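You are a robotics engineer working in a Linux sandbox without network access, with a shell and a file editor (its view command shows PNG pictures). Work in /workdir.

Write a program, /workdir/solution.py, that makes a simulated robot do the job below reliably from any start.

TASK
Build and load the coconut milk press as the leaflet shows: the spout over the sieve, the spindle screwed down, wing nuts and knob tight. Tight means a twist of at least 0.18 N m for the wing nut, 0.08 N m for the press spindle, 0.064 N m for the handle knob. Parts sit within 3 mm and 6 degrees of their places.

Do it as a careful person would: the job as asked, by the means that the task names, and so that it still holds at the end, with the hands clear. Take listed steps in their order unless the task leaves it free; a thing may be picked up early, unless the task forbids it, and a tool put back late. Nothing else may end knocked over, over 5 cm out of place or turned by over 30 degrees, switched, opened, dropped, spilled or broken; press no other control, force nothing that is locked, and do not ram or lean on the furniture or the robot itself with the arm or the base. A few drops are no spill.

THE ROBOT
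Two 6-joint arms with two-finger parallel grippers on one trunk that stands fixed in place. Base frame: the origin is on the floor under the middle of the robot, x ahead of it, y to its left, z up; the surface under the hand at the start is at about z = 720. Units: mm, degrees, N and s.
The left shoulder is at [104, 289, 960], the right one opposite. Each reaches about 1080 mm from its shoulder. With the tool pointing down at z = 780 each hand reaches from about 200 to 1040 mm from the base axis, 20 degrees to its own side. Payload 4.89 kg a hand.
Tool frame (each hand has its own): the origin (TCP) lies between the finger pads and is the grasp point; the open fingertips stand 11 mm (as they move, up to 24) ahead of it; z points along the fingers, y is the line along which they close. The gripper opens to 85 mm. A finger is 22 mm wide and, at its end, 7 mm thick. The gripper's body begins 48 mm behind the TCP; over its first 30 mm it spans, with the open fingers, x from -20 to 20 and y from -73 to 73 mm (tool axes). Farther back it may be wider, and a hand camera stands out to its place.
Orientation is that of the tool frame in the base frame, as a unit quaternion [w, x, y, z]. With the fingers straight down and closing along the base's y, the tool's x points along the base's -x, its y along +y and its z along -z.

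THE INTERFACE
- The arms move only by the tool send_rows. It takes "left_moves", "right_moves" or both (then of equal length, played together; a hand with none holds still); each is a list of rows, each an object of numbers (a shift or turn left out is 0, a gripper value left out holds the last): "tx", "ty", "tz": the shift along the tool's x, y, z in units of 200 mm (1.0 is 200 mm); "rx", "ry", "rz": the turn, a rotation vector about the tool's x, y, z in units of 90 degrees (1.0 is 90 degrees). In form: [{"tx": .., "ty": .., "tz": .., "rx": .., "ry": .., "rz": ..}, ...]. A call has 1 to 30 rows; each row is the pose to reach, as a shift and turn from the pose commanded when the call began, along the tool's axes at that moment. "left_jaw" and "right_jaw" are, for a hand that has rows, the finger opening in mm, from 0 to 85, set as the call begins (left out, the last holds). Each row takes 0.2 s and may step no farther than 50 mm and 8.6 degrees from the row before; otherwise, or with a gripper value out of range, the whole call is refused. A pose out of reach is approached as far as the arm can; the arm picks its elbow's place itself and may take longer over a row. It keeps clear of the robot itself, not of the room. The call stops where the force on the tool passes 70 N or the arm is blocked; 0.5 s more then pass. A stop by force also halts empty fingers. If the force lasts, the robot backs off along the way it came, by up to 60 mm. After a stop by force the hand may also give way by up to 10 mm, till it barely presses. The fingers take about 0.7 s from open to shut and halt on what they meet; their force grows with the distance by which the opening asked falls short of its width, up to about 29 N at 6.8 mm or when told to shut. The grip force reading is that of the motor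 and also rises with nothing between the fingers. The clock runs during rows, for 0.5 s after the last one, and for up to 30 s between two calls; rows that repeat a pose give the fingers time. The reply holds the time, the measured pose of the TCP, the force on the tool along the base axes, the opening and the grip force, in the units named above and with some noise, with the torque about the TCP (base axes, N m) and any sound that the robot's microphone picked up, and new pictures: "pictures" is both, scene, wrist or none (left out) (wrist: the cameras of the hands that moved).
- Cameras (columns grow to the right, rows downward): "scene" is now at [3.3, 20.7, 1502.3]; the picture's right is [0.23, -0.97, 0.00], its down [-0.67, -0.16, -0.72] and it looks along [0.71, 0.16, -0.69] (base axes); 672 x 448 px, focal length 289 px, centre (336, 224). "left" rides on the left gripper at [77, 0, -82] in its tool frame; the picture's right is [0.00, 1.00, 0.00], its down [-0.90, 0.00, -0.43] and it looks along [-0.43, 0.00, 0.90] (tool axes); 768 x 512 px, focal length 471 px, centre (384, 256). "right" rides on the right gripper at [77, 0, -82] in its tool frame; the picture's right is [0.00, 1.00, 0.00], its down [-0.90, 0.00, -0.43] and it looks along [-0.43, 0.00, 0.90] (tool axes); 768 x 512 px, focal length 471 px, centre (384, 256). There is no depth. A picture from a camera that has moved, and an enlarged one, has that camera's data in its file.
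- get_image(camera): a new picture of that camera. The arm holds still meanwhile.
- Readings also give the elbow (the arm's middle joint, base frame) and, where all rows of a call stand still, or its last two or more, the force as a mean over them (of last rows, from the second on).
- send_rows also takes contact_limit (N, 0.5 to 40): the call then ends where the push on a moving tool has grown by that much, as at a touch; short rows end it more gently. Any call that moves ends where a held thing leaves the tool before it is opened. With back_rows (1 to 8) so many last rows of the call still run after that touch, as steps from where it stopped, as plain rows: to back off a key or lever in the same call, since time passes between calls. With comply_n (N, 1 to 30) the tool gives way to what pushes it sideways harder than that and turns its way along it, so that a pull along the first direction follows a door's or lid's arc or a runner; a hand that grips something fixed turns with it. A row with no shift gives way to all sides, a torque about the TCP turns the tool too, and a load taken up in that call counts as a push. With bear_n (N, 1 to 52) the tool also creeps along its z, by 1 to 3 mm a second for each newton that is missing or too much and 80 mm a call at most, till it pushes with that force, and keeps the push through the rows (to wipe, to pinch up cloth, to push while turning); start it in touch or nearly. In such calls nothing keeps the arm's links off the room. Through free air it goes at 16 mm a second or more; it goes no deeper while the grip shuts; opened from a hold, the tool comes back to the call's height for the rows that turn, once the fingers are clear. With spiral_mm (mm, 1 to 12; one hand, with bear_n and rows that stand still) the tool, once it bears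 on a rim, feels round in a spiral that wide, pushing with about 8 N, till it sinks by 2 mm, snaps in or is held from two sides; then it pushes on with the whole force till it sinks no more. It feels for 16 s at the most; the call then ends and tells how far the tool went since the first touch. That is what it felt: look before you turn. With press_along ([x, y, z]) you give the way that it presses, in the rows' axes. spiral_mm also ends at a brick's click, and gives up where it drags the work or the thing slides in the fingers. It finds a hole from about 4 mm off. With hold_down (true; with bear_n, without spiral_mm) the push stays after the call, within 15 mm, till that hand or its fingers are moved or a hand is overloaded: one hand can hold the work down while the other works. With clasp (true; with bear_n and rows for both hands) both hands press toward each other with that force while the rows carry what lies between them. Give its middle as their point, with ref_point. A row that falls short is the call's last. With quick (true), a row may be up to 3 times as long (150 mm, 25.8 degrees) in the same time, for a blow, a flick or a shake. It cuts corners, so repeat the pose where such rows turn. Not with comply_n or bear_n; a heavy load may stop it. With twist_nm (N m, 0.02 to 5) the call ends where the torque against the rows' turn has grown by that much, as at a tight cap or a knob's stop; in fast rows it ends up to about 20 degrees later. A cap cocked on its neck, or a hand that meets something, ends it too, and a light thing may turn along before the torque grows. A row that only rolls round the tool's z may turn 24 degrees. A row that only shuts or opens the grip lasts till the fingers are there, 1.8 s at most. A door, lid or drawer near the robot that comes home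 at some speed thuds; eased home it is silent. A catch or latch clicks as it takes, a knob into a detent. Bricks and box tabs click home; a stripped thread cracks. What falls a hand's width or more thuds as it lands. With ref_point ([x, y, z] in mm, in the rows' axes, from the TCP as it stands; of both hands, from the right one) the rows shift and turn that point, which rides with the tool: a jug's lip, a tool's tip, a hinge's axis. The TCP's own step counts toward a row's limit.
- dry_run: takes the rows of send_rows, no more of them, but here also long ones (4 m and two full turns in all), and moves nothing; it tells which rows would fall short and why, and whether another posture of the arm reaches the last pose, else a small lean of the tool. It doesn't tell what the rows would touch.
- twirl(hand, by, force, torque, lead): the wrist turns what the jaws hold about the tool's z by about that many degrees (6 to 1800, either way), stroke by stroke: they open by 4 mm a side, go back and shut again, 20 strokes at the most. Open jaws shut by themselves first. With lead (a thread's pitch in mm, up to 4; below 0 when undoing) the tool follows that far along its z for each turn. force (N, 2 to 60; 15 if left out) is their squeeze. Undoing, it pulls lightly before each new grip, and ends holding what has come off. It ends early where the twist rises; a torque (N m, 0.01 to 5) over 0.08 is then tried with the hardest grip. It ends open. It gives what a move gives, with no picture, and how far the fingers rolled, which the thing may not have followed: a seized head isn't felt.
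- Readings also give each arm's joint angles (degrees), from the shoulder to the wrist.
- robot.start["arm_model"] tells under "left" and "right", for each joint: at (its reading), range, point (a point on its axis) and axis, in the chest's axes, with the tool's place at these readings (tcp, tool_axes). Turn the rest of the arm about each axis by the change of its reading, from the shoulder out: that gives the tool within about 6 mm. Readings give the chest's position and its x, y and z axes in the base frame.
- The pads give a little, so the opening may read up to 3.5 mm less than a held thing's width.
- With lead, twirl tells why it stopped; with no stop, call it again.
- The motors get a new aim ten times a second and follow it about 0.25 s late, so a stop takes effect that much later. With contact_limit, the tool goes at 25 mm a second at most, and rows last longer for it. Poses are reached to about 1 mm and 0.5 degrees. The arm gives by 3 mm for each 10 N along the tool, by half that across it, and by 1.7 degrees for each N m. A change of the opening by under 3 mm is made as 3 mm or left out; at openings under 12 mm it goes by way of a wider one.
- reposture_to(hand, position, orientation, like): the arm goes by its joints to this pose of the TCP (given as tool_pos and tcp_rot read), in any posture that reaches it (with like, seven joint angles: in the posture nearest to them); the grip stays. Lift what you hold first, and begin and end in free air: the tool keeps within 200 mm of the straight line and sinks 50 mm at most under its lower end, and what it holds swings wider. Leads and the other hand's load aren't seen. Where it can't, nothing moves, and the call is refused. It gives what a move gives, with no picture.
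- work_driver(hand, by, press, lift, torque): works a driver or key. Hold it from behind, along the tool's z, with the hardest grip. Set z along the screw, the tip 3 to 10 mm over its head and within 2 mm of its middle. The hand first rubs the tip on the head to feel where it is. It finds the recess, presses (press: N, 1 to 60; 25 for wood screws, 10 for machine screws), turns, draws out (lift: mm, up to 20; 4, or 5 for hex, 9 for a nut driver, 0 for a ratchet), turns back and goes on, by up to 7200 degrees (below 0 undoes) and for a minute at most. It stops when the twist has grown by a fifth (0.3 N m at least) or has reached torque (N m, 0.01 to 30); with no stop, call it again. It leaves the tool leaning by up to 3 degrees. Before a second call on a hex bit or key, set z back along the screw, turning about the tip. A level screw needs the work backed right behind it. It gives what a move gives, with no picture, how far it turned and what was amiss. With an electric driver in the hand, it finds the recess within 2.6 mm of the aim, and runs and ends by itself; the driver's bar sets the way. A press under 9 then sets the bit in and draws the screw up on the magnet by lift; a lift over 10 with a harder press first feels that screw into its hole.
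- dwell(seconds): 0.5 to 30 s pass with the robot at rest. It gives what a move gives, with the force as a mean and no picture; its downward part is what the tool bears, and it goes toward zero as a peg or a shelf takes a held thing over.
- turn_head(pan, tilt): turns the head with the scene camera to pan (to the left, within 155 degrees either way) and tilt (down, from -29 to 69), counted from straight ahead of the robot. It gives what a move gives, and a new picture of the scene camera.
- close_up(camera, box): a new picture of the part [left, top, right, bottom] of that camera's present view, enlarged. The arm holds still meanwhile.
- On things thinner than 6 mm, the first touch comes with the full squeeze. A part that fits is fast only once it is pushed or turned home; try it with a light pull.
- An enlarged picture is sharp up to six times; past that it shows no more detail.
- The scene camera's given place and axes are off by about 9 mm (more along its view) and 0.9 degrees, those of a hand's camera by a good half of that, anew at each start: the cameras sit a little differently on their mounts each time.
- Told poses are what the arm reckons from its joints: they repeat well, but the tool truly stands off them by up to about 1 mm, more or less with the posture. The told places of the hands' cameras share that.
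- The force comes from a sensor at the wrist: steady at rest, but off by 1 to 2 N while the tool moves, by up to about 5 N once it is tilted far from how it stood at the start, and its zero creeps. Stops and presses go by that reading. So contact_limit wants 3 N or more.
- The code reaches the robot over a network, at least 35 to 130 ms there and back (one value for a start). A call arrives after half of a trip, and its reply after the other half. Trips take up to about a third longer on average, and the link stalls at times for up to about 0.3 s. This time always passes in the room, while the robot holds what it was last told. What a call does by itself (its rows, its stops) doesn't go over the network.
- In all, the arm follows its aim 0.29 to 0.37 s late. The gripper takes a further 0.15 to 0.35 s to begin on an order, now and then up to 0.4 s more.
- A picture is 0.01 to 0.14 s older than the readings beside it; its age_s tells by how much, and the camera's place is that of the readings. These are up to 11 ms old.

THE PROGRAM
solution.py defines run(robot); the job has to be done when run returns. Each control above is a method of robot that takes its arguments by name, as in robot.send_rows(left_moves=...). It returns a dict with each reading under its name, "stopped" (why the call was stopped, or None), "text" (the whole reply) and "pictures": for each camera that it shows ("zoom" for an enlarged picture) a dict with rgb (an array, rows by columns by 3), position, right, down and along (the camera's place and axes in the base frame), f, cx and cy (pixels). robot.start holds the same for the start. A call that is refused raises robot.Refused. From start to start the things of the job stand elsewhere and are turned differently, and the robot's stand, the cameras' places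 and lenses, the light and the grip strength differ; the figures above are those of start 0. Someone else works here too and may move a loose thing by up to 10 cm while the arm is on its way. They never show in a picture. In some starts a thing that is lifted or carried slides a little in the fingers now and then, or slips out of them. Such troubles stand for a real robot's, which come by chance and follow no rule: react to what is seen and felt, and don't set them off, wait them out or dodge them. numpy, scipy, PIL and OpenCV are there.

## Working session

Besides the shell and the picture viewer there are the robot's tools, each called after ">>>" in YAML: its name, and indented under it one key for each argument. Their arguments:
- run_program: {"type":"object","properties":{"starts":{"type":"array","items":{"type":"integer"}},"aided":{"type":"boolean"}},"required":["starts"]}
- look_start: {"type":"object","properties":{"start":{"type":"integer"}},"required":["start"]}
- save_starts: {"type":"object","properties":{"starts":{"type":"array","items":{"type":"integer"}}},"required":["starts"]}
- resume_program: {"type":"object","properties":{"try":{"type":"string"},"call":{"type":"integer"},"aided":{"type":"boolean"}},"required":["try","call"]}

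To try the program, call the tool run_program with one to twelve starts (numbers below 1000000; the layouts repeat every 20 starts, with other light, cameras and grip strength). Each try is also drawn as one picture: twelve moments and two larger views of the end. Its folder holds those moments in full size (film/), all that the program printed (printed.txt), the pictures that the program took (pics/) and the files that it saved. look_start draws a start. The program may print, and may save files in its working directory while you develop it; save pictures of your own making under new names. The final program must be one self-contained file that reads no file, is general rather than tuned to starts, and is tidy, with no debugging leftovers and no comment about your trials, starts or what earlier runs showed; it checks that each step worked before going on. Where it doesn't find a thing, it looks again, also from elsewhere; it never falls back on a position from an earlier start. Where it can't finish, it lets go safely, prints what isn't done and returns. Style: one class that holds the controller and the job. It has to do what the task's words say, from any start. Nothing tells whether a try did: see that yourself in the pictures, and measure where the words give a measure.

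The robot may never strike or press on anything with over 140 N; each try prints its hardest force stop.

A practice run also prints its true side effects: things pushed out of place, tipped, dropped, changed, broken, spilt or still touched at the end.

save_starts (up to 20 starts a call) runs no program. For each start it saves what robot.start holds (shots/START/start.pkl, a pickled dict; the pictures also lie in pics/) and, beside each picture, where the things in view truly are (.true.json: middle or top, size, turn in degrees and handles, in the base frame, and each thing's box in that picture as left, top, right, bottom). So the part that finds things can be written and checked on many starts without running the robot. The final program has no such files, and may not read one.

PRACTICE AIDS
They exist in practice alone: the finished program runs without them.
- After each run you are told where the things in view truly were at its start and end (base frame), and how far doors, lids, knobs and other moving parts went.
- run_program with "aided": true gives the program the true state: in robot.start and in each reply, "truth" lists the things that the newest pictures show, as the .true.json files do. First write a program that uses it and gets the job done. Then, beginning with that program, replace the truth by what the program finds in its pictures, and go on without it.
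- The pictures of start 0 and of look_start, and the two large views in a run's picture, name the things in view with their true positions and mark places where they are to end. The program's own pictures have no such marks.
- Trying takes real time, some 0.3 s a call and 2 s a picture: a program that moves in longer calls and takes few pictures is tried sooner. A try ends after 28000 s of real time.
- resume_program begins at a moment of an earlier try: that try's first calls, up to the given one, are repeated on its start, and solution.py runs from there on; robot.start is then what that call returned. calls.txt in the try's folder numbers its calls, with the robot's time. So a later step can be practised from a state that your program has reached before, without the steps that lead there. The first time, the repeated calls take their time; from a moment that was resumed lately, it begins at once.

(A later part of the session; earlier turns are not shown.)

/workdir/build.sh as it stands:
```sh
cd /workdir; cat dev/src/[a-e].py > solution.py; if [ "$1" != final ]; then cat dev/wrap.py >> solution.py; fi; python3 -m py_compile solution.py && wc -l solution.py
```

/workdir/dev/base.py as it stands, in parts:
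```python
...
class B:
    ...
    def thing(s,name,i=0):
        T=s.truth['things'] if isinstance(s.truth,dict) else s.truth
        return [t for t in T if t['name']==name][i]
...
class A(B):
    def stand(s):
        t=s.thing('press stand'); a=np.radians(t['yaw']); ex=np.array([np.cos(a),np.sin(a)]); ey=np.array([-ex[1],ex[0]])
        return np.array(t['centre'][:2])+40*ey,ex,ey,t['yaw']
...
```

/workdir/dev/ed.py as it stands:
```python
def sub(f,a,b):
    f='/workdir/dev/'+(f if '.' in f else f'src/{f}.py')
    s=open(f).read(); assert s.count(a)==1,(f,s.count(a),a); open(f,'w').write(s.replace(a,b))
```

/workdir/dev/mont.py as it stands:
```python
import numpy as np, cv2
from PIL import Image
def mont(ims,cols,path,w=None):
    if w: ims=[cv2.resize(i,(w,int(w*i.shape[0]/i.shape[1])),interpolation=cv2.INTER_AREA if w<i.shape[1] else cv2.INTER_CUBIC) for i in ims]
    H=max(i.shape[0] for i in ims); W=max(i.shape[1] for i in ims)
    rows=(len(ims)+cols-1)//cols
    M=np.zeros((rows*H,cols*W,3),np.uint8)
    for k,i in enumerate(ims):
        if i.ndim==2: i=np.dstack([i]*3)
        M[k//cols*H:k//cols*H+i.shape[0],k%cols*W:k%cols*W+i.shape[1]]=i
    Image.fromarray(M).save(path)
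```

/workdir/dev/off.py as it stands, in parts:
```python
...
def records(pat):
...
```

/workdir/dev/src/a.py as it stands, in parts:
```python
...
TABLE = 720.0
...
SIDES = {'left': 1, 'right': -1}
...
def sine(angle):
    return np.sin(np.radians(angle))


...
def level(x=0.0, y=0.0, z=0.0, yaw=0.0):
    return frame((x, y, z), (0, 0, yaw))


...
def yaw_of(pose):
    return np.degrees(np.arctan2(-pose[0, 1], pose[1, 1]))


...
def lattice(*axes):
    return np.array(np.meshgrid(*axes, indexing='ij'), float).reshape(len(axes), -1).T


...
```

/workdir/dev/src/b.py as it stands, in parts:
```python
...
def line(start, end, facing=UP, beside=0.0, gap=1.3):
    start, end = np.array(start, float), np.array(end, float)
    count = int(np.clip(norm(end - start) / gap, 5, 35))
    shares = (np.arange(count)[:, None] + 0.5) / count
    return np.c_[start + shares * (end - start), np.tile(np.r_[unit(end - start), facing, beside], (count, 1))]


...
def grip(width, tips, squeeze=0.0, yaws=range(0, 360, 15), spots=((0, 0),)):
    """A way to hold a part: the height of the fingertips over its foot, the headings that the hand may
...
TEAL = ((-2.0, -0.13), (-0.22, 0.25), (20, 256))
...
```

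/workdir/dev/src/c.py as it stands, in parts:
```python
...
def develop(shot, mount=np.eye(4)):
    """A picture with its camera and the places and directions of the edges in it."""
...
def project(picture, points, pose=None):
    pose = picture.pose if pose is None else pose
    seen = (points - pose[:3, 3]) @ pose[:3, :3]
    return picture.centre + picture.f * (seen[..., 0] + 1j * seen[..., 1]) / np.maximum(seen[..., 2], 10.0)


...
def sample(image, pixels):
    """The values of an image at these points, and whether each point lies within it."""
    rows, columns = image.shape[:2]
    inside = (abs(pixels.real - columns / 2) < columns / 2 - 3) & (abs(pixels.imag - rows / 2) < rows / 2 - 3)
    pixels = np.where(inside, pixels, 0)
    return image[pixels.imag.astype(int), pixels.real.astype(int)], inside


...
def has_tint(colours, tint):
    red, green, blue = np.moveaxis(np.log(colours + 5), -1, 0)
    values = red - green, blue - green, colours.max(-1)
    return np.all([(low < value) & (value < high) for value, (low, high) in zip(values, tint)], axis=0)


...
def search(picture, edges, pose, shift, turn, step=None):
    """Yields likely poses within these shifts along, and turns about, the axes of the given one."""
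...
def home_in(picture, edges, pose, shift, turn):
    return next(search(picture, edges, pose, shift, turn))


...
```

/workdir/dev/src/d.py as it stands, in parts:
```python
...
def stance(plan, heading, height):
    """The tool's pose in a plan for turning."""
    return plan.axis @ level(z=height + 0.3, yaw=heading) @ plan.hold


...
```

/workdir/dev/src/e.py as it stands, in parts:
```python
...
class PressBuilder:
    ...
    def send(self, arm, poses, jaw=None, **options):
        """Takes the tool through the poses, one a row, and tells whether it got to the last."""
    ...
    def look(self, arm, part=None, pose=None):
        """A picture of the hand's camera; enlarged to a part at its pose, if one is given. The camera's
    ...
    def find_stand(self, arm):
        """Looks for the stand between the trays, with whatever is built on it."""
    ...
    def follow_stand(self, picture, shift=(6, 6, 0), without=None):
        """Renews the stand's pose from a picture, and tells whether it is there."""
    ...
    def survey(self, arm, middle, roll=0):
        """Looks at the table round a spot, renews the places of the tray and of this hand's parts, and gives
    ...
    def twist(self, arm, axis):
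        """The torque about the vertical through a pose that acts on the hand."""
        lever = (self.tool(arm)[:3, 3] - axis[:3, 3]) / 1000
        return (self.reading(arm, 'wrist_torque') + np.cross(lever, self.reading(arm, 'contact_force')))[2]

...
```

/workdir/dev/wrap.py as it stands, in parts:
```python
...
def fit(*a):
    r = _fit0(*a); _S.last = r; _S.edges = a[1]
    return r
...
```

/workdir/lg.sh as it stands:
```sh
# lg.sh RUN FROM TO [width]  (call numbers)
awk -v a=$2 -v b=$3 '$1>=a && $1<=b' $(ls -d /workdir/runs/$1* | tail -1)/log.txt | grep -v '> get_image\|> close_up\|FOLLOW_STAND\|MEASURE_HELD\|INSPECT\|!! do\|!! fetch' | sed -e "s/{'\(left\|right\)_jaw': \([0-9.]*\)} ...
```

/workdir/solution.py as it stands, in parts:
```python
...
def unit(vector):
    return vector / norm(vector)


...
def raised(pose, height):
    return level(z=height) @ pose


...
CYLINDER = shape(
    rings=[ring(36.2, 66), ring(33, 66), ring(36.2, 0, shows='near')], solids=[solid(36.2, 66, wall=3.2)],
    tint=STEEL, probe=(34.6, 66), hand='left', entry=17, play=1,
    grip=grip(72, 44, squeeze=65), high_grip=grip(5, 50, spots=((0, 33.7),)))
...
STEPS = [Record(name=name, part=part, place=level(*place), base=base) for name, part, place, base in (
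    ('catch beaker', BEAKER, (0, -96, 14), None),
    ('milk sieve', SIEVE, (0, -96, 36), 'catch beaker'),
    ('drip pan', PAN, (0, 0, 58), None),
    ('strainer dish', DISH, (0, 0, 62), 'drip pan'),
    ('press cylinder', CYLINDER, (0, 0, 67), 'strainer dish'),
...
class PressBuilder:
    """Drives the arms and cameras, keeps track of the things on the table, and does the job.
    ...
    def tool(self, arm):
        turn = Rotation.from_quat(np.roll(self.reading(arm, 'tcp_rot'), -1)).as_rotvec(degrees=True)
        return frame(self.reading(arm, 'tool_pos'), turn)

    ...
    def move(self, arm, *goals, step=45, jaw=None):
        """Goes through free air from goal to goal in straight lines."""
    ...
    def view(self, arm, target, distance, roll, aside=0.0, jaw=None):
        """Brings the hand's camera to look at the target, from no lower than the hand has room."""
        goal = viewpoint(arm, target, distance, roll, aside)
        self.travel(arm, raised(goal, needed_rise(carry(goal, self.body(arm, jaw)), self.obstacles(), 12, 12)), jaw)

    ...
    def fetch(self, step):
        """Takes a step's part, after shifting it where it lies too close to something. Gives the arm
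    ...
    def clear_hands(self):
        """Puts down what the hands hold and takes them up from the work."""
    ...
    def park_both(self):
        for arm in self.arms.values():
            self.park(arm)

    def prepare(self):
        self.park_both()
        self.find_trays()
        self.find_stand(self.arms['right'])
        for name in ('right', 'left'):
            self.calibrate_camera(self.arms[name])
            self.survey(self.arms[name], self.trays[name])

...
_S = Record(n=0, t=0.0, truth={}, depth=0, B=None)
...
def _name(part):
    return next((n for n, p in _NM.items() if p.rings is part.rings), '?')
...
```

```bash
cd /workdir; for s in 80 81 84; do echo == $s; cat runs/034_start$s/printed.txt; grep -n '!! [a-z_]* ' runs/034_start$s/log.txt | grep -v '!! do\|!! fetch it is not where' | cut -c1-120; done; bash lg.sh 034_start81 30 85 | grep -v 'stand ' | cut -c1-200
```

```text
== 80
plunger: it slipped out of the fingers
handle knob: no hand can get at it
handle knob: no hand can get at it
The press is built and loaded.
278: 150  259.5   !! put_in it slipped out of the fingers
793: 514  935.8   !! fetch no hand can get at it
804: 516  940.8   !! fetch no hand can get at it
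== 81
catch beaker: the fingers met something on the way down
milk sieve: it lies badly in the fingers
coconut bundle: it does not sit right
The press is built and loaded.
60:  36   71.7    !! pick_up the fingers met something on the way down
61:  36   71.7   !! fetch the fingers met something on the way down
125:  68  122.2   !! put_in it lies badly in the fingers
340: 182  314.1   !! check it does not sit right
== 84
first wing nut: the fingers did not close on it
second wing nut: the fingers did not close on it
The press is built and loaded.
355: 191  358.6    !! pick_up the fingers did not close on it
356: 191  358.6   !! fetch the fingers did not close on it
509: 311  578.4    !! pick_up the fingers did not close on it
510: 311  578.4   !! fetch the fingers did not close on it
 30 58.7 loose bundle (750.8 351.8 724.0 y-0.0) cylinder (725.7 441.7 724.0 y-0.0) sieve (783.5 266.2 724.0 y-0.0) beaker (694.4 279.5 724.0 y-0.0) dish (874.6 267.9 724.
 30 58.7 DO catch beaker
 30 58.7 FETCH catch beaker
 30 58.7 SURVEY left
 31 63.6 > l 2 jaw85.0 [760.5 346.2 1029.9] j7=0 w=85.3 F[-0.4 0.1 0.1] T[-0.01 -0.05 0.01] 
 32 63.6 loose bundle (750.7 351.5 724.0 y-0.0) cylinder (725.6 441.4 724.0 y-0.0) sieve (783.4 266.0 724.0 y-0.0) beaker (694.4 279.3 724.0 y-0.0) dish (874.6 267.6 724.
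 32 63.6 PICK_UP catch beaker
 33 68.7 > l 7 jaw64.0 [694.8 279.2 816.0] j7=1 w=64.4 F[0.3 -0.5 0.1] T[0.09 0.04 0.01] 
 34 68.7 measure catch beaker exp (694.4 279.3 724.0 y-0.0) got (694.5 279.9 724.0 y-0.0) sup 0.87 TRUE (695.0 280.0 724.0 y-99.0)
 35 70.2 > l 2 [693.9 280.0 786.5] j7=0 w=64.4 F[-0.4 0.0 0.1] T[0.01 -0.05 0.01] 
 36 71.7 > l 9 cl4 [694.2 280.0 777.3] j7=1 w=64.4 F[0.0 0.0 1.1] T[0.03 -0.05 0.00] STOP row 4 touch
 36 71.7 !! pick_up the fingers met something on the way down
 36 71.7 CLEAR_HANDS
 37 74.2 > l 9 cl9 [694.3 280.2 817.2] j7=1 w=64.4 F[-0.4 -0.5 -0.4] T[0.08 -0.07 -0.01] 
 37 74.2 DO catch beaker
 37 74.2 FETCH catch beaker
 37 74.2 SURVEY left
 38 76.3 > l 7 jaw85.0 [760.3 346.8 1030.4] j7=-0 w=85.3 F[-0.3 -0.3 -0.3] T[0.05 -0.04 -0.01] 
 39 76.3 loose bundle (750.8 351.4 724.0 y-0.0) cylinder (725.7 441.5 724.0 y-0.0) sieve (783.5 265.9 724.0 y-0.0) beaker (716.2 301.2 724.0 y-0.0) dish (874.7 267.5 724.
 39 76.3 PICK_UP catch beaker
 40 81.5 > l 6 jaw64.0 [715.4 300.8 815.5] j7=14 w=64.4 F[-0.1 0.0 0.6] T[0.01 -0.01 0.00] 
 41 81.5 measure catch beaker exp (716.2 301.2 724.0 y-0.0) got (716.0 301.6 724.0 y-0.0) sup 0.82 TRUE (717.0 302.0 724.0 y-97.0)
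 42 83.0 > l 2 [716.2 301.6 786.1] j7=14 w=64.4 F[-0.6 -0.4 0.1] T[0.06 -0.09 0.01] 
 43 85.5 > l 9 cl4 [716.0 301.5 762.6] j7=14 w=64.4 F[-0.2 0.1 0.8] T[0.00 -0.04 0.01] 
 44 87.4 > l 1 jaw49.0 [716.0 301.4 762.7] j7=14 w=54.4 F[-0.4 0.0 0.4] T[0.03 -0.06 0.01] 
 45 89.3 > l 6 cl9 [716.3 301.4 790.5] j7=14 w=54.4 F[-0.5 -0.4 -1.0] T[0.06 -0.07 -0.01] 
 45 89.3 PUT_IN left catch beaker
 46 92.2 > l 11 [772.8 94.4 800.0] j7=74 w=54.4 F[-0.4 -0.1 0.3] T[0.02 -0.06 0.01] 
 47 92.2 measure catch beaker exp (772.7 94.7 761.4 y44.2 t0.3) got (772.9 94.6 761.4 y44.2 t0.3) sup 0.80 TRUE (773.0 94.0 761.0 y-53.0)
 47 92.2 held [0.0 -0.1 38.6] [23.4 -178.4 0.2]
 49 94.1 > l 2 [772.6 93.8 783.0] j7=74 w=54.4 F[-0.3 -0.2 -0.2] T[0.05 -0.03 0.01] 
 50 95.2 > l 2 cl4 [771.7 93.6 778.5] j7=74 w=54.4 F[-0.4 -0.2 -0.2] T[0.03 -0.06 0.01] 
 51 96.3 > l 2 cl4 [772.1 94.6 778.3] j7=74 w=54.4 F[-0.4 0.1 -0.7] T[-0.01 -0.06 -0.01] 
 52 98.8 > l 9 cl4 [772.7 94.5 772.7] j7=74 w=54.4 F[-0.4 -0.4 2.5] T[0.11 -0.04 0.01] 
 53 100.1 > l 1 jaw64.0 [772.5 94.5 771.0] j7=74 w=64.4 F[-0.1 -0.4 0.2] T[0.08 -0.03 0.01] 
 54 103.0 > l 11 cl9 [772.6 94.2 824.1] j7=74 w=64.4 F[-0.3 -0.6 -0.4] T[0.10 -0.03 0.01] 
 54 103.0 CHECK left catch beaker
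 56 103.0 measure catch beaker exp (771.9 93.7 734.3 y44.2) got (772.5 94.0 734.3 y44.2) sup 0.85 TRUE (773.0 94.0 734.0 y-53.0)
 56 103.0 DO milk sieve
 56 103.0 FETCH milk sieve
 56 103.0 SURVEY left
 57 106.2 > l 9 jaw85.0 [758.1 347.2 1030.6] j7=0 w=85.3 F[-0.7 -0.6 -0.1] T[0.09 -0.10 -0.01] 
 58 106.2 loose bundle (750.1 351.9 724.0 y-0.0) cylinder (725.1 441.8 724.0 y-0.0) sieve (783.0 266.3 724.0 y-0.0) dish (874.1 267.9 724.0 y-0.0) pan (899.4 382.6 724.0 
 58 106.2 PICK_UP milk sieve
 59 111.2 > l 7 jaw67.6 [782.9 266.9 798.4] j7=2 w=67.3 F[-0.3 -0.2 0.4] T[0.04 -0.04 0.00] 
 60 111.2 measure milk sieve exp (783.0 266.3 724.0 y-0.0) got (783.6 266.4 724.0 y-0.0) sup 0.90 TRUE (784.0 266.0 724.0 y-99.0)
 61 112.7 > l 2 [783.5 266.9 771.0] j7=1 w=67.3 F[-0.2 0.1 0.5] T[-0.01 -0.03 0.02] 
 62 114.8 > l 7 cl4 [784.0 265.9 756.2] j7=1 w=67.3 F[-0.4 0.1 -0.1] T[-0.01 -0.06 0.02] 
 63 115.9 > l 2 cl4 [783.9 266.8 756.2] j7=2 w=67.3 F[-0.7 -0.2 0.5] T[0.05 -0.10 0.01] 
 64 117.3 > l 1 jaw52.0 [783.8 266.9 756.2] j7=2 w=57.2 F[-0.7 -0.5 0.0] T[0.09 -0.10 0.01] 
 65 119.3 > l 6 cl9 [783.6 266.1 783.8] j7=2 w=57.2 F[-0.2 -0.1 -0.1] T[0.03 -0.02 -0.01] 
 65 119.3 PUT_IN left milk sieve
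 66 122.2 > l 11 [771.7 94.3 827.1] j7=74 w=56.9 F[-0.5 0.4 0.3] T[-0.05 -0.05 -0.02] 
 67 122.2 measure milk sieve exp (771.9 94.0 794.9 y58.8 t0.3) got (771.7 94.1 798.6 y58.8 t0.7) sup 0.83 TRUE (772.0 94.0 798.0 y-42.0) tilt 1
 67 122.2 held [0.4 -0.1 28.5] [-0.5 179.7 0.0]
 68 122.2 !! put_in it lies badly in the fingers
 68 122.2 CLEAR_HANDS
 68 122.2 SET_DOWN left
 69 125.5 > l 9 [783.3 267.2 782.1] j7=2 w=56.9 F[0.0 -0.6 0.1] T[0.09 0.01 0.01] 
 70 125.5 measure milk sieve exp (782.9 267.1 753.6 y0.1 t0.4) got (782.9 267.1 753.6 y0.1 t0.4) sup 0.80 TRUE (783.0 267.0 753.0 y-100.0)
 70 125.5 held [0.5 -0.1 28.5] [-0.5 179.7 0.0]
 71 127.1 > l 2 [784.5 266.1 780.7] j7=2 w=56.9 F[-0.7 -0.1 0.2] T[0.03 -0.09 0.00] 
 72 130.4 > l 13 cl4 [784.4 266.7 752.6] j7=1 w=56.9 F[-0.3 -0.4 0.9] T[0.04 -0.05 0.02] STOP row 13 touch
 73 131.7 > l 1 jaw67.6 [784.4 266.7 752.6] j7=1 w=68.0 F[-0.5 -0.2 0.4] T[0.04 -0.07 0.03] 
 74 133.4 > l 5 cl9 [784.6 266.8 776.0] j7=1 w=68.0 F[-0.5 0.0 0.1] T[0.01 -0.07 -0.01] 
 75 135.9 > l 9 cl9 [784.6 266.9 816.0] j7=1 w=68.0 F[-0.3 -0.1 0.2] T[0.03 -0.03 -0.01] 
 75 135.9 DO milk sieve
 75 135.9 FETCH milk sieve
 75 135.9 SURVEY left
 76 138.1 > l 7 jaw85.0 [758.3 346.6 1030.9] j7=0 w=85.3 F[-0.4 -0.1 -0.3] T[0.03 -0.05 -0.01] 
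 77 138.1 loose bundle (750.4 351.4 724.0 y-0.0) cylinder (725.4 441.5 724.0 y-0.0) sieve (783.5 266.3 724.0 y-0.0) dish (874.3 267.5 724.0 y-0.0) pan (899.5 382.2 724.0 
 77 138.1 PICK_UP milk sieve
 78 143.0 > l 7 jaw67.6 [783.3 267.1 799.2] j7=2 w=68.0 F[0.0 0.3 0.6] T[-0.04 -0.01 0.01] 
 79 143.0 measure milk sieve exp (783.5 266.3 724.0 y-0.0) got (783.8 266.5 724.0 y-0.0) sup 0.90 TRUE (784.0 267.0 724.0 y-101.0)
 80 144.5 > l 2 [784.0 266.4 770.6] j7=1 w=68.0 F[-0.5 0.3 0.8] T[-0.05 -0.08 0.00] 
 81 146.6 > l 7 cl4 [784.0 266.3 755.6] j7=1 w=68.0 F[-0.4 -0.4 1.0] T[0.07 -0.07 0.01] 
 82 148.7 > l 1 jaw52.0 [784.1 266.3 755.5] j7=2 w=56.9 F[-0.5 -0.6 0.5] T[0.10 -0.07 0.01] 
 83 150.6 > l 6 cl9 [783.9 266.1 783.8] j7=2 w=56.9 F[0.3 -0.1 -0.1] T[0.03 0.05 0.00] 
 83 150.6 PUT_IN left milk sieve
 84 153.5 > l 11 [771.7 94.0 826.9] j7=73 w=56.9 F[0.3 0.1 0.2] T[0.02 0.05 0.00] 
 85 153.5 measure milk sieve exp (771.5 93.8 795.3 y58.7 t0.4) got (772.1 94.0 795.5 y58.7 t0.6) sup 0.84 TRUE (772.0 94.0 795.0 y-43.0) tilt 1
 85 153.5 held [-0.2 -0.1 31.4] [0.2 179.7 0.0]
```

```bash
cd /workdir; bash lg.sh 034_start80 511 530 260| grep -v 'stand '; bash lg.sh 034_start80 143 160 260| grep -v 'stand '; bash lg.sh 034_start84 183 205 200 | grep -v 'stand '
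```

```text
 512 929.9 measure turning handle exp (792.0 114.1 923.1 y-11.1) got (792.1 113.5 923.1 y-11.1) sup 0.81 TRUE (792.0 114.0 923.0 y-11.0)
 512 929.9 DO handle knob
 512 929.9 FETCH handle knob
 512 929.9 SURVEY right
 513 935.8 > r 21 jaw85.0 [703.0 -133.6 1030.8] j7=0 w=85.1 F[-0.2 -0.3 0.2] T[0.06 -0.01 -0.01] 
 514 935.8 loose knob (812.6 102.7 778.3 y-0.0) tray (746.3 -125.0 720.0 y-86.4)
 514 935.8 PICK_UP handle knob
 514 935.8 PICK_UP handle knob
 514 935.8 CLEAR_HANDS
 514 935.8 DO handle knob
 514 935.8 FETCH handle knob
 514 935.8 SURVEY right
 515 940.8 > r 2 jaw85.0 [703.1 -133.5 1030.6] j7=0 w=85.1 F[-0.3 0.3 0.2] T[-0.04 -0.03 0.00] 
 516 940.8 loose knob (805.6 102.4 778.3 y-0.0) tray (746.3 -125.0 720.0 y-86.4)
 516 940.8 PICK_UP handle knob
 516 940.8 PICK_UP handle knob
 516 940.8 CLEAR_HANDS
 516 940.8 DO handle knob
 516 940.8 FETCH handle knob
 516 940.8 SURVEY right
 517 945.9 > r 2 jaw85.0 [704.2 -134.4 1031.6] j7=-0 w=85.1 F[0.5 0.1 0.2] T[-0.02 0.09 0.00] 
 518 945.9 loose knob (805.6 102.4 778.3 y-0.0) tray (746.2 -124.8 720.0 y-86.4)
 518 945.9 SURVEY right
 519 950.9 > r 18 jaw85.0 [773.2 -90.5 1030.8] j7=142 w=85.1 F[0.4 -0.2 0.2] T[0.01 0.06 0.01] 
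 520 950.9 loose knob (625.5 -220.2 724.0 y-0.0) tray (747.0 -125.2 720.0 y-86.2)
 520 950.9 PICK_UP handle knob
 521 956.8 > r 17 jaw35.4 [624.2 -221.0 803.2] j7=7 w=35.3 F[0.0 0.6 0.1] T[-0.07 0.02 -0.02] 
 522 956.8 measure handle knob exp (625.5 -220.2 724.0 y-0.0) got (627.7 -219.4 724.0 y-0.0) sup 0.64 TRUE (626.0 -219.0 724.0 y118.0)
 523 958.4 > r 2 [627.0 -218.5 773.4] j7=7 w=35.3 F[0.4 -0.1 0.2] T[0.01 0.07 0.01] 
 524 960.6 > r 8 cl4 [626.5 -219.5 751.9] j7=7 w=35.3 F[0.6 0.7 0.0] T[-0.09 0.09 -0.01] 
 525 962.0 > r 1 jaw0.0 [626.6 -219.5 751.9] j7=7 w=25.8 F[0.7 0.4 0.1] T[-0.06 0.10 0.00] 
 526 963.8 > r 6 cl9 [626.4 -219.5 779.9] j7=7 w=25.8 F[0.5 -0.1 -1.3] T[0.01 0.04 -0.02] 
 526 963.8 PUT_IN right handle knob
 527 967.8 > r 16 [790.5 114.1 997.4] j7=-6 w=25.8 F[0.7 -0.3 0.0] T[0.04 0.11 0.02] 
 528 967.8 measure handle knob exp (791.4 114.8 969.5 y34.0 t0.1) got (792.2 115.3 969.5 y34.0 t0.1) sup 0.57 TRUE (790.0 114.0 970.0 y152.0)
 528 967.8 held [3.7 0.1 27.7] [-0.2 -168.0 0.0]
 530 969.8 > r 2 [790.6 112.9 980.8] j7=-6 w=25.8 F[0.8 -0.6 0.4] T[0.08 0.15 0.03] 
 143 244.4 loose beam (851.5 -117.0 724.0 y-86.4) spindle (736.4 -38.9 724.0 y-25.4) nut (738.1 -245.7 724.0 y25.0) plunger (651.8 -54.0 724.0 y-0.0) handle (789.1 -166.1 724.0 y-84.4) nut (669.1 -152.6 724.0 y23.8) tray (746.6 -125.0 720.0 y-86.4)
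 143 244.4 PICK_UP wooden plunger
 144 250.0 > r 7 jaw32.0 [651.1 -54.9 824.0] j7=6 w=32.3 F[0.4 0.0 0.4] T[0.01 0.05 0.01] 
 145 250.0 measure wooden plunger exp (651.8 -54.0 724.0 y-0.0) got (651.9 -54.7 724.7 y-0.0 t0.1) sup 0.76 TRUE (652.0 -54.0 724.0 y-86.0)
 146 251.5 > r 2 [651.7 -54.4 795.7] j7=6 w=32.3 F[0.3 0.0 0.7] T[0.00 0.06 0.01] 
 147 253.6 > r 7 cl4 [651.1 -55.2 777.6] j7=6 w=32.3 F[0.1 0.5 0.7] T[-0.07 0.03 0.01] 
 148 255.7 > r 1 jaw15.0 [651.1 -55.3 777.7] j7=6 w=21.7 F[0.3 0.0 0.5] T[0.01 0.06 0.01] 
 149 257.6 > r 6 cl9 [650.9 -55.6 805.0] j7=6 w=21.7 F[0.5 -0.2 0.1] T[0.03 0.09 0.00] 
 149 257.6 PUT_IN right plunger
 150 259.5 > r 10 [667.0 -36.6 919.5] j7=4 w=14.8 F[0.5 0.6 -0.1] T[-0.08 0.08 -0.01] STOP row 5 (right hand): the held thing left the tool; the commanded heard: thud
 150 259.5 !! put_in it slipped out of the fingers
 150 259.5 CLEAR_HANDS
 151 262.0 > r 9 cl9 [666.7 -36.8 960.0] j7=4 w=14.8 F[0.4 -0.1 -0.1] T[0.01 0.06 -0.01] 
 151 262.0 DO plunger
 151 262.0 FETCH plunger
 151 262.0 SURVEY right
 152 263.5 > r 4 jaw85.0 [704.3 -133.7 1031.1] j7=-0 w=85.1 F[-0.3 0.0 0.6] T[-0.01 -0.03 0.00] 
 153 263.5 loose beam (851.2 -117.0 724.0 y-86.3) spindle (736.1 -38.8 724.0 y27.0) nut (668.8 -152.7 724.0 y24.1) plunger (649.4 -55.4 724.0 y-0.0) handle (788.8 -166.1 724.0 y-84.2) nut (737.9 -245.8 724.0 y25.3) tray (746.3 -125.0 720.0 y-86.3)
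 153 263.5 PICK_UP wooden plunger
 154 269.6 > r 7 jaw32.0 [649.8 -56.0 823.1] j7=6 w=32.3 F[0.4 0.1 0.0] T[-0.01 0.07 0.01] 
 155 269.6 measure wooden plunger exp (649.4 -55.4 724.0 y-0.0) got (650.0 -55.7 725.0 y-0.0 t0.1) sup 0.76 TRUE (649.0 -56.0 724.0 y-83.0)
 156 271.1 > r 2 [649.4 -56.0 796.1] j7=6 w=32.3 F[0.4 -0.2 0.9] T[0.04 0.08 0.03] 
 157 273.4 > r 8 cl4 [649.4 -56.2 778.4] j7=5 w=32.3 F[0.4 0.5 0.4] T[-0.07 0.08 0.02] 
 158 275.3 > r 1 jaw15.0 [649.4 -56.2 778.4] j7=5 w=21.7 F[0.6 0.5 0.2] T[-0.07 0.11 0.00] 
 159 277.2 > r 6 cl9 [649.4 -56.2 805.9] j7=5 w=21.7 F[0.4 0.2 0.0] T[-0.02 0.09 0.00] 
 159 277.2 PUT_IN right plunger
 160 280.0 > r 10 [795.0 112.9 931.3] j7=-7 w=21.7 F[0.4 -0.2 0.3] T[0.01 0.08 0.01] 
 183 342.9 measure cross beam exp (751.4 -21.6 884.8 y-169.1) got (751.2 -21.5 884.8 y-168.8) sup 0.79 TRUE (750.0 -22.0 885.0 y11.0)
 183 342.9 DO first wing nut
 183 342.9 FETCH first wing nut
 183 342.9 SURVEY right
 184 346.6 > r 9 jaw85.0 [754.7 -343.2 1031.0] j7=-0 w=85.0 F[0.4 0.1 -0.7] T[-0.02 0.07 0.01] 
 185 346.6 loose knob (780.6 -440.7 724.0 y-0.0) spindle (793.8 -260.3 724.0 y27.0) nut (780.5 -308.4 724.0 y-1.5) nut (719.6 -383.4 724.0 y-22.4) handle (757.9 -510.1 720.0 y-0.7) tray (798.2 -346.8 
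 185 346.6 PICK_UP wing nut
 185 346.6 PICK_UP wing nut
 186 351.3 > r 8 jaw14.0 [769.3 -308.5 806.7] j7=-0 w=13.6 F[-0.2 -1.0 -1.1] T[0.09 -0.14 0.11] 
 187 351.3 measure wing nut exp (780.5 -308.4 724.0 y-1.5) got (781.6 -308.2 724.0 y-2.0) sup 0.89 TRUE (780.0 -309.0 724.0 y179.0)
 188 353.3 > r 2 [771.4 -308.0 777.2] j7=0 w=13.6 F[-1.0 -0.4 -0.9] T[0.01 -0.22 0.07] 
 189 355.5 > r 7 cl4 [771.7 -307.9 762.2] j7=0 w=13.6 F[-1.0 -1.0 -1.5] T[0.09 -0.27 0.12] 
 190 357.3 > r 1 jaw0.0 [771.7 -307.9 762.2] j7=0 w=0.0 F[-0.8 -1.1 -0.8] T[0.11 -0.20 0.13] 
 191 358.6 > r 1 jaw14.0 [771.7 -307.9 762.2] j7=0 w=14.0 F[-0.9 -0.9 -1.2] T[0.07 -0.24 0.10] 
 191 358.6 !! pick_up the fingers did not close on it
 191 358.6 CLEAR_HANDS
 192 361.2 > r 9 cl9 [771.9 -307.8 801.9] j7=0 w=14.0 F[-0.1 -1.3 -1.8] T[0.13 -0.19 0.11] 
 192 361.2 DO first wing nut
 192 361.2 FETCH first wing nut
 192 361.2 SURVEY right
 193 363.6 > r 8 jaw85.0 [753.9 -343.3 1031.6] j7=-0 w=85.0 F[0.3 -0.1 -0.7] T[-0.01 0.05 -0.01] 
 194 363.6 loose knob (780.3 -440.4 724.0 y-0.0) nut (719.2 -383.1 724.0 y-22.6) spindle (793.5 -259.9 724.0 y25.8) nut (779.2 -306.5 724.0 y-7.5) handle (757.6 -509.7 720.0 y-1.2) tray (797.9 -346.5 
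 194 363.6 PICK_UP wing nut
 195 368.5 > r 7 jaw26.7 [719.1 -382.1 804.0] j7=14 w=26.2 F[-0.3 -0.1 -0.4] T[0.00 -0.04 0.01] 
 196 368.5 measure wing nut exp (719.2 -383.1 724.0 y-22.6) got (719.4 -383.7 724.0 y-22.8) sup 0.90 TRUE (719.0 -384.0 724.0 y158.0)
 197 370.5 > r 2 [720.0 -383.2 775.3] j7=14 w=26.2 F[-0.1 0.7 -0.6] T[-0.11 -0.01 0.01] 
 198 373.1 > r 9 cl4 [719.1 -383.5 750.3] j7=14 w=26.2 F[0.7 -0.1 -0.4] T[0.00 0.10 0.01] 
 199 374.7 > r 1 jaw0.0 [719.1 -383.5 750.3] j7=14 w=16.8 F[0.4 -0.1 -0.5] T[0.00 0.06 0.01] 
 200 376.6 > r 6 cl9 [719.2 -383.6 778.4] j7=14 w=16.8 F[0.4 -0.8 -0.7] T[0.10 0.06 -0.01] 
 200 376.6 PUT_IN right first wing nut
 201 379.5 > r 10 [664.9 -38.3 964.3] j7=-4 w=16.8 F[0.7 -0.1 -0.8] T[-0.01 0.10 0.00] 
 202 379.5 measure wing nut exp (665.2 -38.3 938.0 y25.9 t0.2) got (665.4 -37.8 938.0 y25.6 t0.2) sup 0.85 TRUE (665.0 -38.0 938.0 y-154.0)
 202 379.5 held [-0.9 0.1 26.3] [-0.5 179.8 0.5]
 204 381.6 > r 2 [664.9 -38.9 946.6] j7=-5 w=16.8 F[0.1 -0.6 -0.7] T[0.08 0.01 0.01] 
 205 382.8 > r 2 cl4 [665.0 -39.0 941.7] j7=-5 w=16.8 F[0.3 0.2 -0.3] T[-0.02 0.05 0.01] 
```

```bash
cd /workdir; python3 - <<'E'
import glob,re,numpy as np
for r in sorted(glob.glob('runs/03[34]_*')):
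    L=open(r+'/log.txt').read().split('\n'); out=[]; z=None; arm=None
    for i,l in enumerate(L):
        m=re.search(r'stand True \(\S+ \S+ (\S+)',l)
        if m: z=float(m.group(1))-720
        m=re.search(r'SCREW_DOWN (\w)\w+ (.*)',l)
        if m: out.append('%s%+.1f'%(m.group(1),z))
    zs=[float(m)-720 for m in re.findall(r'stand True \(\S+ \S+ (\S+)','\n'.join(L))]
    print(r[-11:],' '.join(out),'| all: mean %.1f min %.1f max %.1f'%(np.mean(zs),min(zs),max(zs)))
E
```

```text
033_start70 r+0.2 l-0.1 r+0.8 l+0.2 | all: mean 0.1 min -5.8 max 1.8
033_start71 r+0.4 r+0.3 r+0.1 r+0.3 | all: mean -0.1 min -5.4 max 0.7
033_start72 l+0.7 r+1.2 r-0.5 r-0.3 | all: mean 0.5 min -0.5 max 10.3
033_start74 r+0.1 r-1.1 r-0.3 r-0.1 | all: mean -0.4 min -2.7 max 0.3
033_start75 r+0.1 r+0.3 r-0.1 r+0.0 | all: mean -0.2 min -4.1 max 0.3
033_start76 l+0.0 r+0.0 r+0.4 r+0.6 | all: mean 0.1 min -0.8 max 1.3
034_start77 r-0.3 l+0.2 r+0.0 r+0.1 | all: mean -0.0 min -0.7 max 2.1
034_start79 r-0.3 r+0.3 r+0.9 r+0.5 | all: mean 0.1 min -0.6 max 0.9
034_start80 l+0.2 r-0.6 l+0.4 l+0.2 | all: mean 0.3 min -0.6 max 6.8
034_start81 r+0.1 r-0.1 r+0.5 r+0.4 | all: mean 0.1 min -2.7 max 0.8
034_start82  | all: mean -0.3 min -0.3 max -0.3
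034_start83 r-0.3 r-0.3 r-0.2 r-0.2 | all: mean -0.3 min -2.8 max 0.4
034_start84 r-0.6 r+0.1 r-0.1 r+0.0 | all: mean -0.2 min -2.0 max 0.9
034_start85 l+0.8 l+1.8 l+1.5 l+1.2 l+1.2 l+0.9 | all: mean 0.1 min -11.7 max 1.8
034_start86 r+0.2 r-0.6 r+0.1 r+0.0 | all: mean 0.1 min -0.7 max 3.2
034_start87 r-0.5 r-0.4 r-0.1 r-0.4 | all: mean -0.1 min -1.1 max 5.3
034_start88  | all: mean -1.5 min -6.4 max -0.2
034_start89 l-0.4 r+0.0 r+0.2 r+0.0 | all: mean -0.1 min -0.7 max 0.6
```

```bash
cd /workdir/dev; python3 - <<'E'
from off import *
for m in records('034_start82'):
    print(m['id'],m['truth'])
    if m['n']>44: break
E
cat t_plan.py; sed -n 1,12p ../runs/034_start82/calls.txt
```

```text
034/82:34 [{'name': 'catch beaker', 'centre': [670.0, 363.0, 742.0], 'size': [55.0, 55.0, 36.0], 'yaw': -95.0, 'tilt': 0, 'foot_top_z': [724.0, 760.0]}]
034/82:44 [{'name': 'catch beaker', 'centre': [690.0, 277.0, 745.0], 'size': [55.0, 55.0, 36.0], 'yaw': -116.0, 'tilt': 21, 'foot_top_z': [717.0, 773.0]}]
034/82:63 [{'name': 'catch beaker', 'centre': [690.0, 277.0, 745.0], 'size': [55.0, 55.0, 36.0], 'yaw': -116.0, 'tilt': 21, 'foot_top_z': [717.0, 773.0]}]
import time,pickle,sys,glob,json
exec(''.join(open(f'/workdir/dev/src/{k}.py').read() for k in 'abcde'))
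NM={'catch beaker':BEAKER,'milk sieve':SIEVE,'drip pan':PAN,'strainer dish':DISH,'press cylinder':CYLINDER,'coconut bundle':BUNDLE,'wooden plunger':PLUNGER,'cross beam':BEAM,'turning handle':HANDLE,'wing nut':NUT,'press spindle':SPINDLE,'handle knob':KNOB}
def truth(s):
    T={}
    for f in glob.glob(f'/workdir/shots/{s}/pics/*.true.json'):
        t=json.load(open(f)); t=t['things'] if isinstance(t,dict) else t
        for x in t: T[x['name'],tuple(x['centre']) if x['name']=='wing nut' else 0]=x
    f=glob.glob(f'/workdir/runs/02[23]_start{s+20}/log.pkl')
    if f:
        for e in pickle.load(open(f[0],'rb')):
            for x in e['truth']: T.setdefault((x['name'],tuple(x['centre']) if x['name']=='wing nut' else 0),x)
    return list(T.values())
def tp(t):
    P=level(*t['centre'][:2],724 if t['foot_top_z'][0]>722 else 720,t['yaw'])
    return P@level(0,{'drip pan':17,'press stand':40}.get(t['name'],0))
def world(s):
    B=PressBuilder(Record(start=pickle.load(open(f'/workdir/shots/{s}/start.pkl','rb'))))
    for t in truth(s):
        if t['name']=='press stand': B.stand=tp(t)
        elif 'tray' in t['name'] and 'teal' in t['name']: B.trays['left' if 'press' in t['name'] else 'right']=level(*t['centre'][:2],720,t['yaw'])
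        elif t['name'] in NM: B.loose.append(Record(part=NM[t['name']],pose=tp(t)))
        if t['name']=='press spindle': B.holder=tp(t)
    if 'right' not in B.trays: B.trays['right']=level(*B.holder[:2,3],720,yaw_of(B.holder))@level(85,5)
    return B
if __name__=='__main__':
  for s in [int(a) for a in sys.argv[1:]] or range(20):
    B=world(s); out=[]; t0=time.time()
    for st in STEPS:
        part=st.part; th=[t for t in B.loose if t.part is part]
        turns=[level(yaw=y) for y in range(0,360,60 if part is HANDLE else 15 if part is NUT else part.period or 15)]
        txt=st.name.split()[-1][:4]+':'
        if th:
            th=th[0]; places=[B.seat_of(st)@t for t in turns]
            for arm in (B.arms[part.hand],B.other(B.arms[part.hand])):
                pl=plan_carry(arm,part,part.grip,th.pose,places,B.obstacles(th))
                if pl: break
            if pl:
                h=pl[0]; txt+=('' if arm.name==part.hand else arm.name[0].upper())+'%d'%round(-np.degrees(np.arcsin(h[2,0])))+('o' if part is BEAM and abs(h[0,3])>30 else '')
            else:
                sp=B.free_spots(part,th.pose,th) if part.high_grip else []
                pl=sp and plan_carry(B.arms[part.hand],part,part.high_grip,th.pose,sp,B.obstacles(th))
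                txt+='shift%d'%apart(sp[pl[1]],th.pose) if pl else 'NONE'
            B.forget(th)
        th=B.built[st.name]=Record(part=part,pose=st.place.copy())
        if part.thread:
            pl=plan_turning([B.arms['right'],B.arms['left']],part,B.stand@st.place,B.obstacles(th))
            txt+='/NONE' if pl is None else '/%s%s%s'%(pl.arm.name[0],'s%d'%round(tilt_of(pl.axis)) if tilt_of(pl.axis)>.5 else '','' if pl.upright else 'c%d_%d'%(round(180-tilt_of(pl.hold)),pl.first-pl.last))
        out.append(txt)
    print(s,' '.join(out),'%.0fs'%(time.time()-t0),flush=True)
1 2.2 s send_rows
2 5.4 s send_rows
3 6.7 s turn_head
4 11.2 s send_rows
5 11.3 s get_image
6 16.9 s send_rows
7 17.1 s get_image
8 19.5 s send_rows
9 19.6 s get_image
10 23.4 s send_rows
11 23.6 s get_image
12 27.3 s send_rows
```

```bash
cd /workdir/dev; python3 - <<'E'
from ed import sub
# trays
sub('e','''        """Finds the two teal trays roughly with the scene camera."""
        xs, ys = np.arange(350, 1150, 10), np.arange(-750, 750, 10)
        spots = lattice(xs, ys, [TABLE])
        for pan, tilt in ((0, 45), (15, 38), (-15, 52)):
            self.readings = self.robot.turn_head(pan=pan, tilt=tilt)
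            picture = develop(self.readings['pictures']['scene'])
            colours, inside = sample(picture.rgb, project(picture, spots))
            teal = (has_tint(colours, TEAL) & inside).reshape(len(xs), len(ys))
            share = cv2.blur(teal.astype(np.float32), (29, 29), borderType=cv2.BORDER_CONSTANT).ravel()
            first = share.argmax()
            second = (share * (abs(spots[:, 1] - spots[first, 1]) > 400)).argmax()
            if share[second] > 0.2:
                right, left = sorted((first, second), key=lambda index: spots[index, 1])
                self.trays = {'left': level(*spots[left]), 'right': level(*spots[right])}
                return
        raise RuntimeError('the trays are not to be seen')
''','''        """Finds the trays roughly with the scene camera: two teal patches with room for the stand between."""
        pan, tilt = next(self.glances)
        self.readings = self.robot.turn_head(pan=pan, tilt=tilt)
        picture = develop(self.readings['pictures']['scene'])
        xs, ys = np.arange(350, 1150, 10), np.arange(-750, 750, 10)
        spots = lattice(xs, ys, [TABLE])
        colours, inside = sample(picture.rgb, project(picture, spots))
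        teal = (has_tint(colours, TEAL) & inside).reshape(len(xs), len(ys)).astype(np.float32)
        patch = cv2.blur(teal, (29, 29)) - cv2.blur(teal, (41, 41))
        peaks = (patch == cv2.dilate(patch, np.ones((25, 25)))) & (patch > 0.05)
        patches = [Record(score=score, spot=spot) for score, spot in zip(patch[peaks], spots[peaks.ravel()])
                   if abs(spot[1]) < 650 and all(norm(spot - wrong[:3, 3]) > 60 for wrong in self.false_trays)]
        pairs = [(left, right) for left, right in itertools.permutations(patches, 2)
                 if (abs(left.spot - right.spot - (0, 620, 0)) < 200).all()]
        if not pairs:
            self.false_trays = []
            raise RuntimeError('the trays are not to be seen')
        pair = max(pairs, key=lambda pair: pair[0].score + pair[1].score)
        self.trays = {name: level(*one.spot) for name, one in zip(SIDES, pair)}
''')
sub('e','''        self.holder = None
''','''        self.holder = None
        self.glances = itertools.cycle(((0, 45), (15, 38), (-15, 52)))
        self.false_trays = []
''')
sub('e','''            self.survey(self.arms[name], self.trays[name])
''','''            rough = self.trays[name]
            for roll in (0, 140, -100):
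                self.survey(self.arms[name], rough, roll)
                if self.trays[name] is not rough:
                    break
            else:
                self.false_trays.append(rough)
                raise RuntimeError(f'the {name} tray is not where it seemed to be')
''')
# stand height
sub('e','''        """Renews the stand's pose from a picture, and tells whether it is there."""''','''        """Renews the stand's place on the table from a picture. Gives its pose as seen, or None."""''')
sub('e','''        if len(edges) < 40:
            return False
        level_stand = level(*self.stand[:2, 3], TABLE, yaw_of(self.stand))
        rough = home_in(picture, edges, level_stand, shift, (0, 0, 2))
        fits = [fit(picture, edges, guess, (1, 1, 0.3, 0, 0, 0.2)) for guess in (level_stand, rough)]
        pose, support = fits[int(fits[1][1] > fits[0][1] + 0.08)]
        if support > 0.35:
            self.stand = pose
        return support > 0.35
''','''        if len(edges) < 40:
            return None
        rough = home_in(picture, edges, self.stand, shift, (0, 0, 2))
        fits = [fit(picture, edges, guess, (1, 1, 0.3, 0, 0, 0.2)) for guess in (self.stand, rough)]
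        pose, support = fits[int(fits[1][1] > fits[0][1] + 0.08)]
        if support < 0.35:
            return None
        self.stand = on_table(pose)
        return pose
''')
sub('e','''                self.stand = thing.pose
                if self.follow_stand(picture, (12, 12, arm.doubt)):
''','''                self.stand = on_table(thing.pose)
                if self.follow_stand(picture, (12, 12, arm.doubt)) is not None:
''')
sub('e','''            if not self.follow_stand(self.look(arm)):
''','''            if self.follow_stand(self.look(arm)) is None:
''')
sub('e','''        if not self.follow_stand(self.look(arm), without=thing):
            self.find_stand(arm)
            return None
        expected = self.stand @ thing.pose
''','''        stand = self.follow_stand(self.look(arm), without=thing)
        if stand is None:
            self.find_stand(arm)
            return None
        expected = stand @ thing.pose
''')
sub('e','''        return pose if support > 0.3 else None
''','''        return self.stand @ inv(stand) @ pose if support > 0.3 else None
''')
sub('a','''def apart(''','''def on_table(pose):
    return level(*pose[:2, 3], TABLE, yaw_of(pose))


def apart(''')
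sub('c','''level(*poses[0][:2, 3], TABLE, yaw_of(poses[0])), np.zeros(9)''','''on_table(poses[0]), np.zeros(9)''')
sub('d','26 * sine(slant)','19 * sine(slant)')
# tightening
sub('e','''                    for heading in np.arange(start - 2.5, end - 1, -2.5):
                        self.send(arm, [stance(plan, heading, 0)] * 2)
                        tight = self.twist(arm, plan.axis) - idle_twist > screw.twist
                        if tight:
                            break
                    snug = False
''','''                    heading, tight = self.tighten(plan, start, end, idle_twist, screw.twist)
                    snug = False
''')
sub('e','''    def screw_down(self''','''    def tighten(self, plan, start, end, idle, twist):
        """Turns on in small steps. Gives the heading reached and whether the part is tight: the twist
        was felt, or most of it before the pads slipped."""
        felt = []
        for heading in np.arange(start - 2.5, end - 1, -2.5):
            self.send(plan.arm, [stance(plan, heading, 0)] * 2)
            felt.append(self.twist(plan.arm, plan.axis) - idle)
            if felt[-1] > twist:
                return heading, True
        return heading, np.mean(sorted(felt)[-3:]) > 0.75 * twist

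    def screw_down(self''')
# grips
sub('b','''    return Record(width=width, tips=tips, squeeze=squeeze, open=opening,
''','''    return Record(width=width, tips=tips, squeeze=squeeze, open=opening, on_wall=spots[0][1] != 0,
''')
sub('b','''    """The tool's pose over a stance of a grip, leaning about its closing line. On a round body the pads
    bear near their lower corners, so that they keep a good length of it."""
    corner = np.clip(lean / 4, -7, 7) if way.width > 12 else 0.0''','''    """The tool's pose over a stance of a grip, leaning about its closing line. Except on a wall, the pads
    bear near their lower corners, so that they keep a good length of the part."""
    corner = 0.0 if way.on_wall else np.clip(lean / 4, -7, 7)''')
sub('b','''high_grip=grip(4, 11.5, yaws=(0, 180)))''','''high_grip=grip(4, 11.5, yaws=(0, 180), spots=((-13, 0), (13, 0))))''')
E
grep -n "push=grip" src/b.py; python3 t_plan.py
```

```text
197:    grip=grip(80.8, 12.5, squeeze=74), high_grip=grip(3.8, 9, spots=((0, 38.8),)), push=grip(0, 5))
205:    hand='left', entry=66, fall=62, play=2.5, grip=grip(55.6, 16, squeeze=52), push=grip(0, 36))
209:    grip=grip(22, 28, squeeze=15), push=grip(0, 40))
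0 beak:0 siev:0 pan:0 dish:0 cyli:0 bund:0 plun:6 beam:0o nut:shift31/l nut:0/r spin:-12/l hand:-12 knob:12/l 9s
1 beak:0 siev:0 pan:0 dish:0 cyli:0 bund:0 plun:0 beam:0 nut:0/r nut:-6/r spin:0/r hand:0 knob:0/r 7s
2 beak:0 siev:0 pan:0 dish:0 cyli:0 bund:0 plun:-18 beam:shift40 nut:-36/l nut:shift31/l spin:-24/l hand:-36 knob:-24/l 10s
3 beak:0 siev:0 pan:0 dish:0 cyli:0 bund:0 plun:0 beam:0 nut:0/r nut:-6/r spin:0/r hand:0 knob:0/r 7s
4 beak:-6 siev:-6 pan:0 dish:0 cyli:0 bund:0 plun:0 beam:0 nut:0/r nut:shift34/r spin:0/r hand:shift125 knob:0/r 6s
5 beak:0 siev:0 pan:0 dish:0 cyli:0 bund:0 plun:-12 beam:-6o nut:-24/ls6 nut:0/r spin:-12/l hand:shift21 knob:-12/l 13s
6 beak:0 siev:0 pan:0 dish:0 cyli:0 bund:0 plun:0 beam:0 nut:shift129/r nut:0/r spin:0/r hand:0 knob:0/r 5s
7 beak:0 siev:0 pan:0 dish:0 cyli:0 bund:0 plun:0 beam:0 nut:0/r nut:shift35/r spin:0/r hand:0 knob:-12/r 8s
8 beak:0 siev:0 pan:6 dish:-18 cyli:-18 bund:-18 plun:6 beam:0o nut:12/ls3 nut:0/r spin:6/rs3 hand:6 knob:6/rc18_145 8s
9 beak:0 siev:0 pan:0 dish:12 cyli:-12 bund:-12 plun:-12 beam:-18 nut:-18/l nut:shift24/rs3 spin:-12/rc18_125 hand:12 knob:-12/rc18_115 14s
10 beak:0 siev:0 pan:0 dish:0 cyli:0 bund:0 plun:0 beam:0 nut:0/r nut:-18/l spin:6/r hand:-6 knob:6/l 5s
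11 beak:0 siev:0 pan:0 dish:0 cyli:0 bund:0 plun:0 beam:0 nut:shift44/r nut:0/r spin:0/r hand:0 knob:0/r 8s
12 beak:0 siev:0 pan:12 dish:-18 cyli:-18 bund:-18 plun:12 beam:-24 nut:shift31/ls9 nut:shift35/rs3 spin:-18/rc26_115 hand:18 knob:-18/rc26_105 13s
13 beak:0 siev:0 pan:0 dish:0 cyli:0 bund:0 plun:0 beam:0 nut:0/r nut:0/r spin:0/r hand:0 knob:0/r 7s
14 beak:0 siev:0 pan:0 dish:6 cyli:6 bund:6 plun:0 beam:0o nut:0/r nut:-24/r spin:0/r hand:0 knob:0/r 6s
15 beak:0 siev:0 pan:0 dish:0 cyli:0 bund:0 plun:0 beam:0 nut:6/r nut:18/r spin:0/r hand:0 knob:0/r 7s
16 beak:0 siev:0 pan:6 dish:-18 cyli:-18 bund:-12 plun:0 beam:0 nut:-30/ls3 nut:0/r spin:6/rs3 hand:6 knob:6/rs3 8s
17 beak:18 siev:-18 pan:0 dish:0 cyli:0 bund:0 plun:0 beam:0 nut:-6/r nut:-12/l spin:0/r hand:0 knob:0/r 12s
18 beak:24 siev:-24 pan:-6 dish:-6 cyli:6 bund:6 plun:-18 beam:-36 nut:-12/rs9 nut:shift12/l spin:-24/ls3 hand:shift75 knob:-24/lc18_155 13s
19 beak:0 siev:0 pan:0 dish:0 cyli:0 bund:0 plun:0 beam:0 nut:0/r nut:0/r spin:0/r hand:0 knob:-12/r 7s
```

```bash
cd /workdir/dev; cat > exp_drop.py <<'E'


def _drop_run(self):
    rng = np.random.default_rng(int(abs(self.tool(self.arms['left'])[0, 3]) * 100))
    self.prepare()
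    steps = [s for s in STEPS if s.name != 'second wing nut']
    for step in [steps[i] for i in (0, 1, 4, 5, 3, 6, 8, 11, 10, 9)]:
        for rep in range(3):
            try:
                self.clear_hands()
                arm, turn = self.fetch(step)
                held = arm.held
                start = self.tool(arm)
                up = rng.uniform(10, 170)
                toward = unit((self.trays[step.part.hand] - start)[:3, 3] * (1, 1, 0) + rng.normal(0, 40, 3) * (1, 1, 0))
                if rng.random() < 0.5:
                    self.move(arm, raised(start, up))
                    arm.held = None
                    self.move(arm, level(*(toward * 135)) @ raised(start, up), jaw=held.way.open)
                    mode = 'side'
                else:
                    self.move(arm, raised(start, max(up - 60, 1)))
                    arm.held = None
                    self.move(arm, raised(start, up + 120), jaw=held.way.open)
                    mode = 'up'
                self.view(arm, self.trays[step.part.hand], 410, 0, jaw=85)
                self.look(arm)
                ts = [t for t in _S.truth if t['name'] == _name(step.part)]
                print('DROP', step.name, mode, '%.0f' % (up + 28), 'call', _S.n, [(t['centre'], t['tilt']) for t in ts])
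                t = max(ts, key=lambda t: t['tilt'])
                if t['tilt'] > 6:
                    for dist, roll in ((410, 140), (200, 0), (200, 90), (200, -90)):
                        self.view(arm, level(*t['centre']), dist, roll, jaw=85)
                        p = self.look(arm)
                        with open('fallen.pkl', 'ab') as f:
                            _pk.dump(dict(n=_S.n, dist=dist, mount=inv(p.told) @ p.pose, told=p.told, free=cv2.imencode('.png', p.free)[1], name=_name(step.part), truth=_S.truth, t=t, tool=p.tool, trays=dict(self.trays), stand=self.stand), f)
                    self.loose.append(Record(part=CYLINDER, pose=level(*t['centre'][:2], 724)))
                    break
            except (RuntimeError, ValueError) as e:
                print('ERR', step.name, e)
    self.clear_hands()
    self.park_both()
PressBuilder.run = _drop_run
E
cd ..; bash build.sh; cat dev/exp_drop.py >> solution.py
```

```text
1441 solution.py
```

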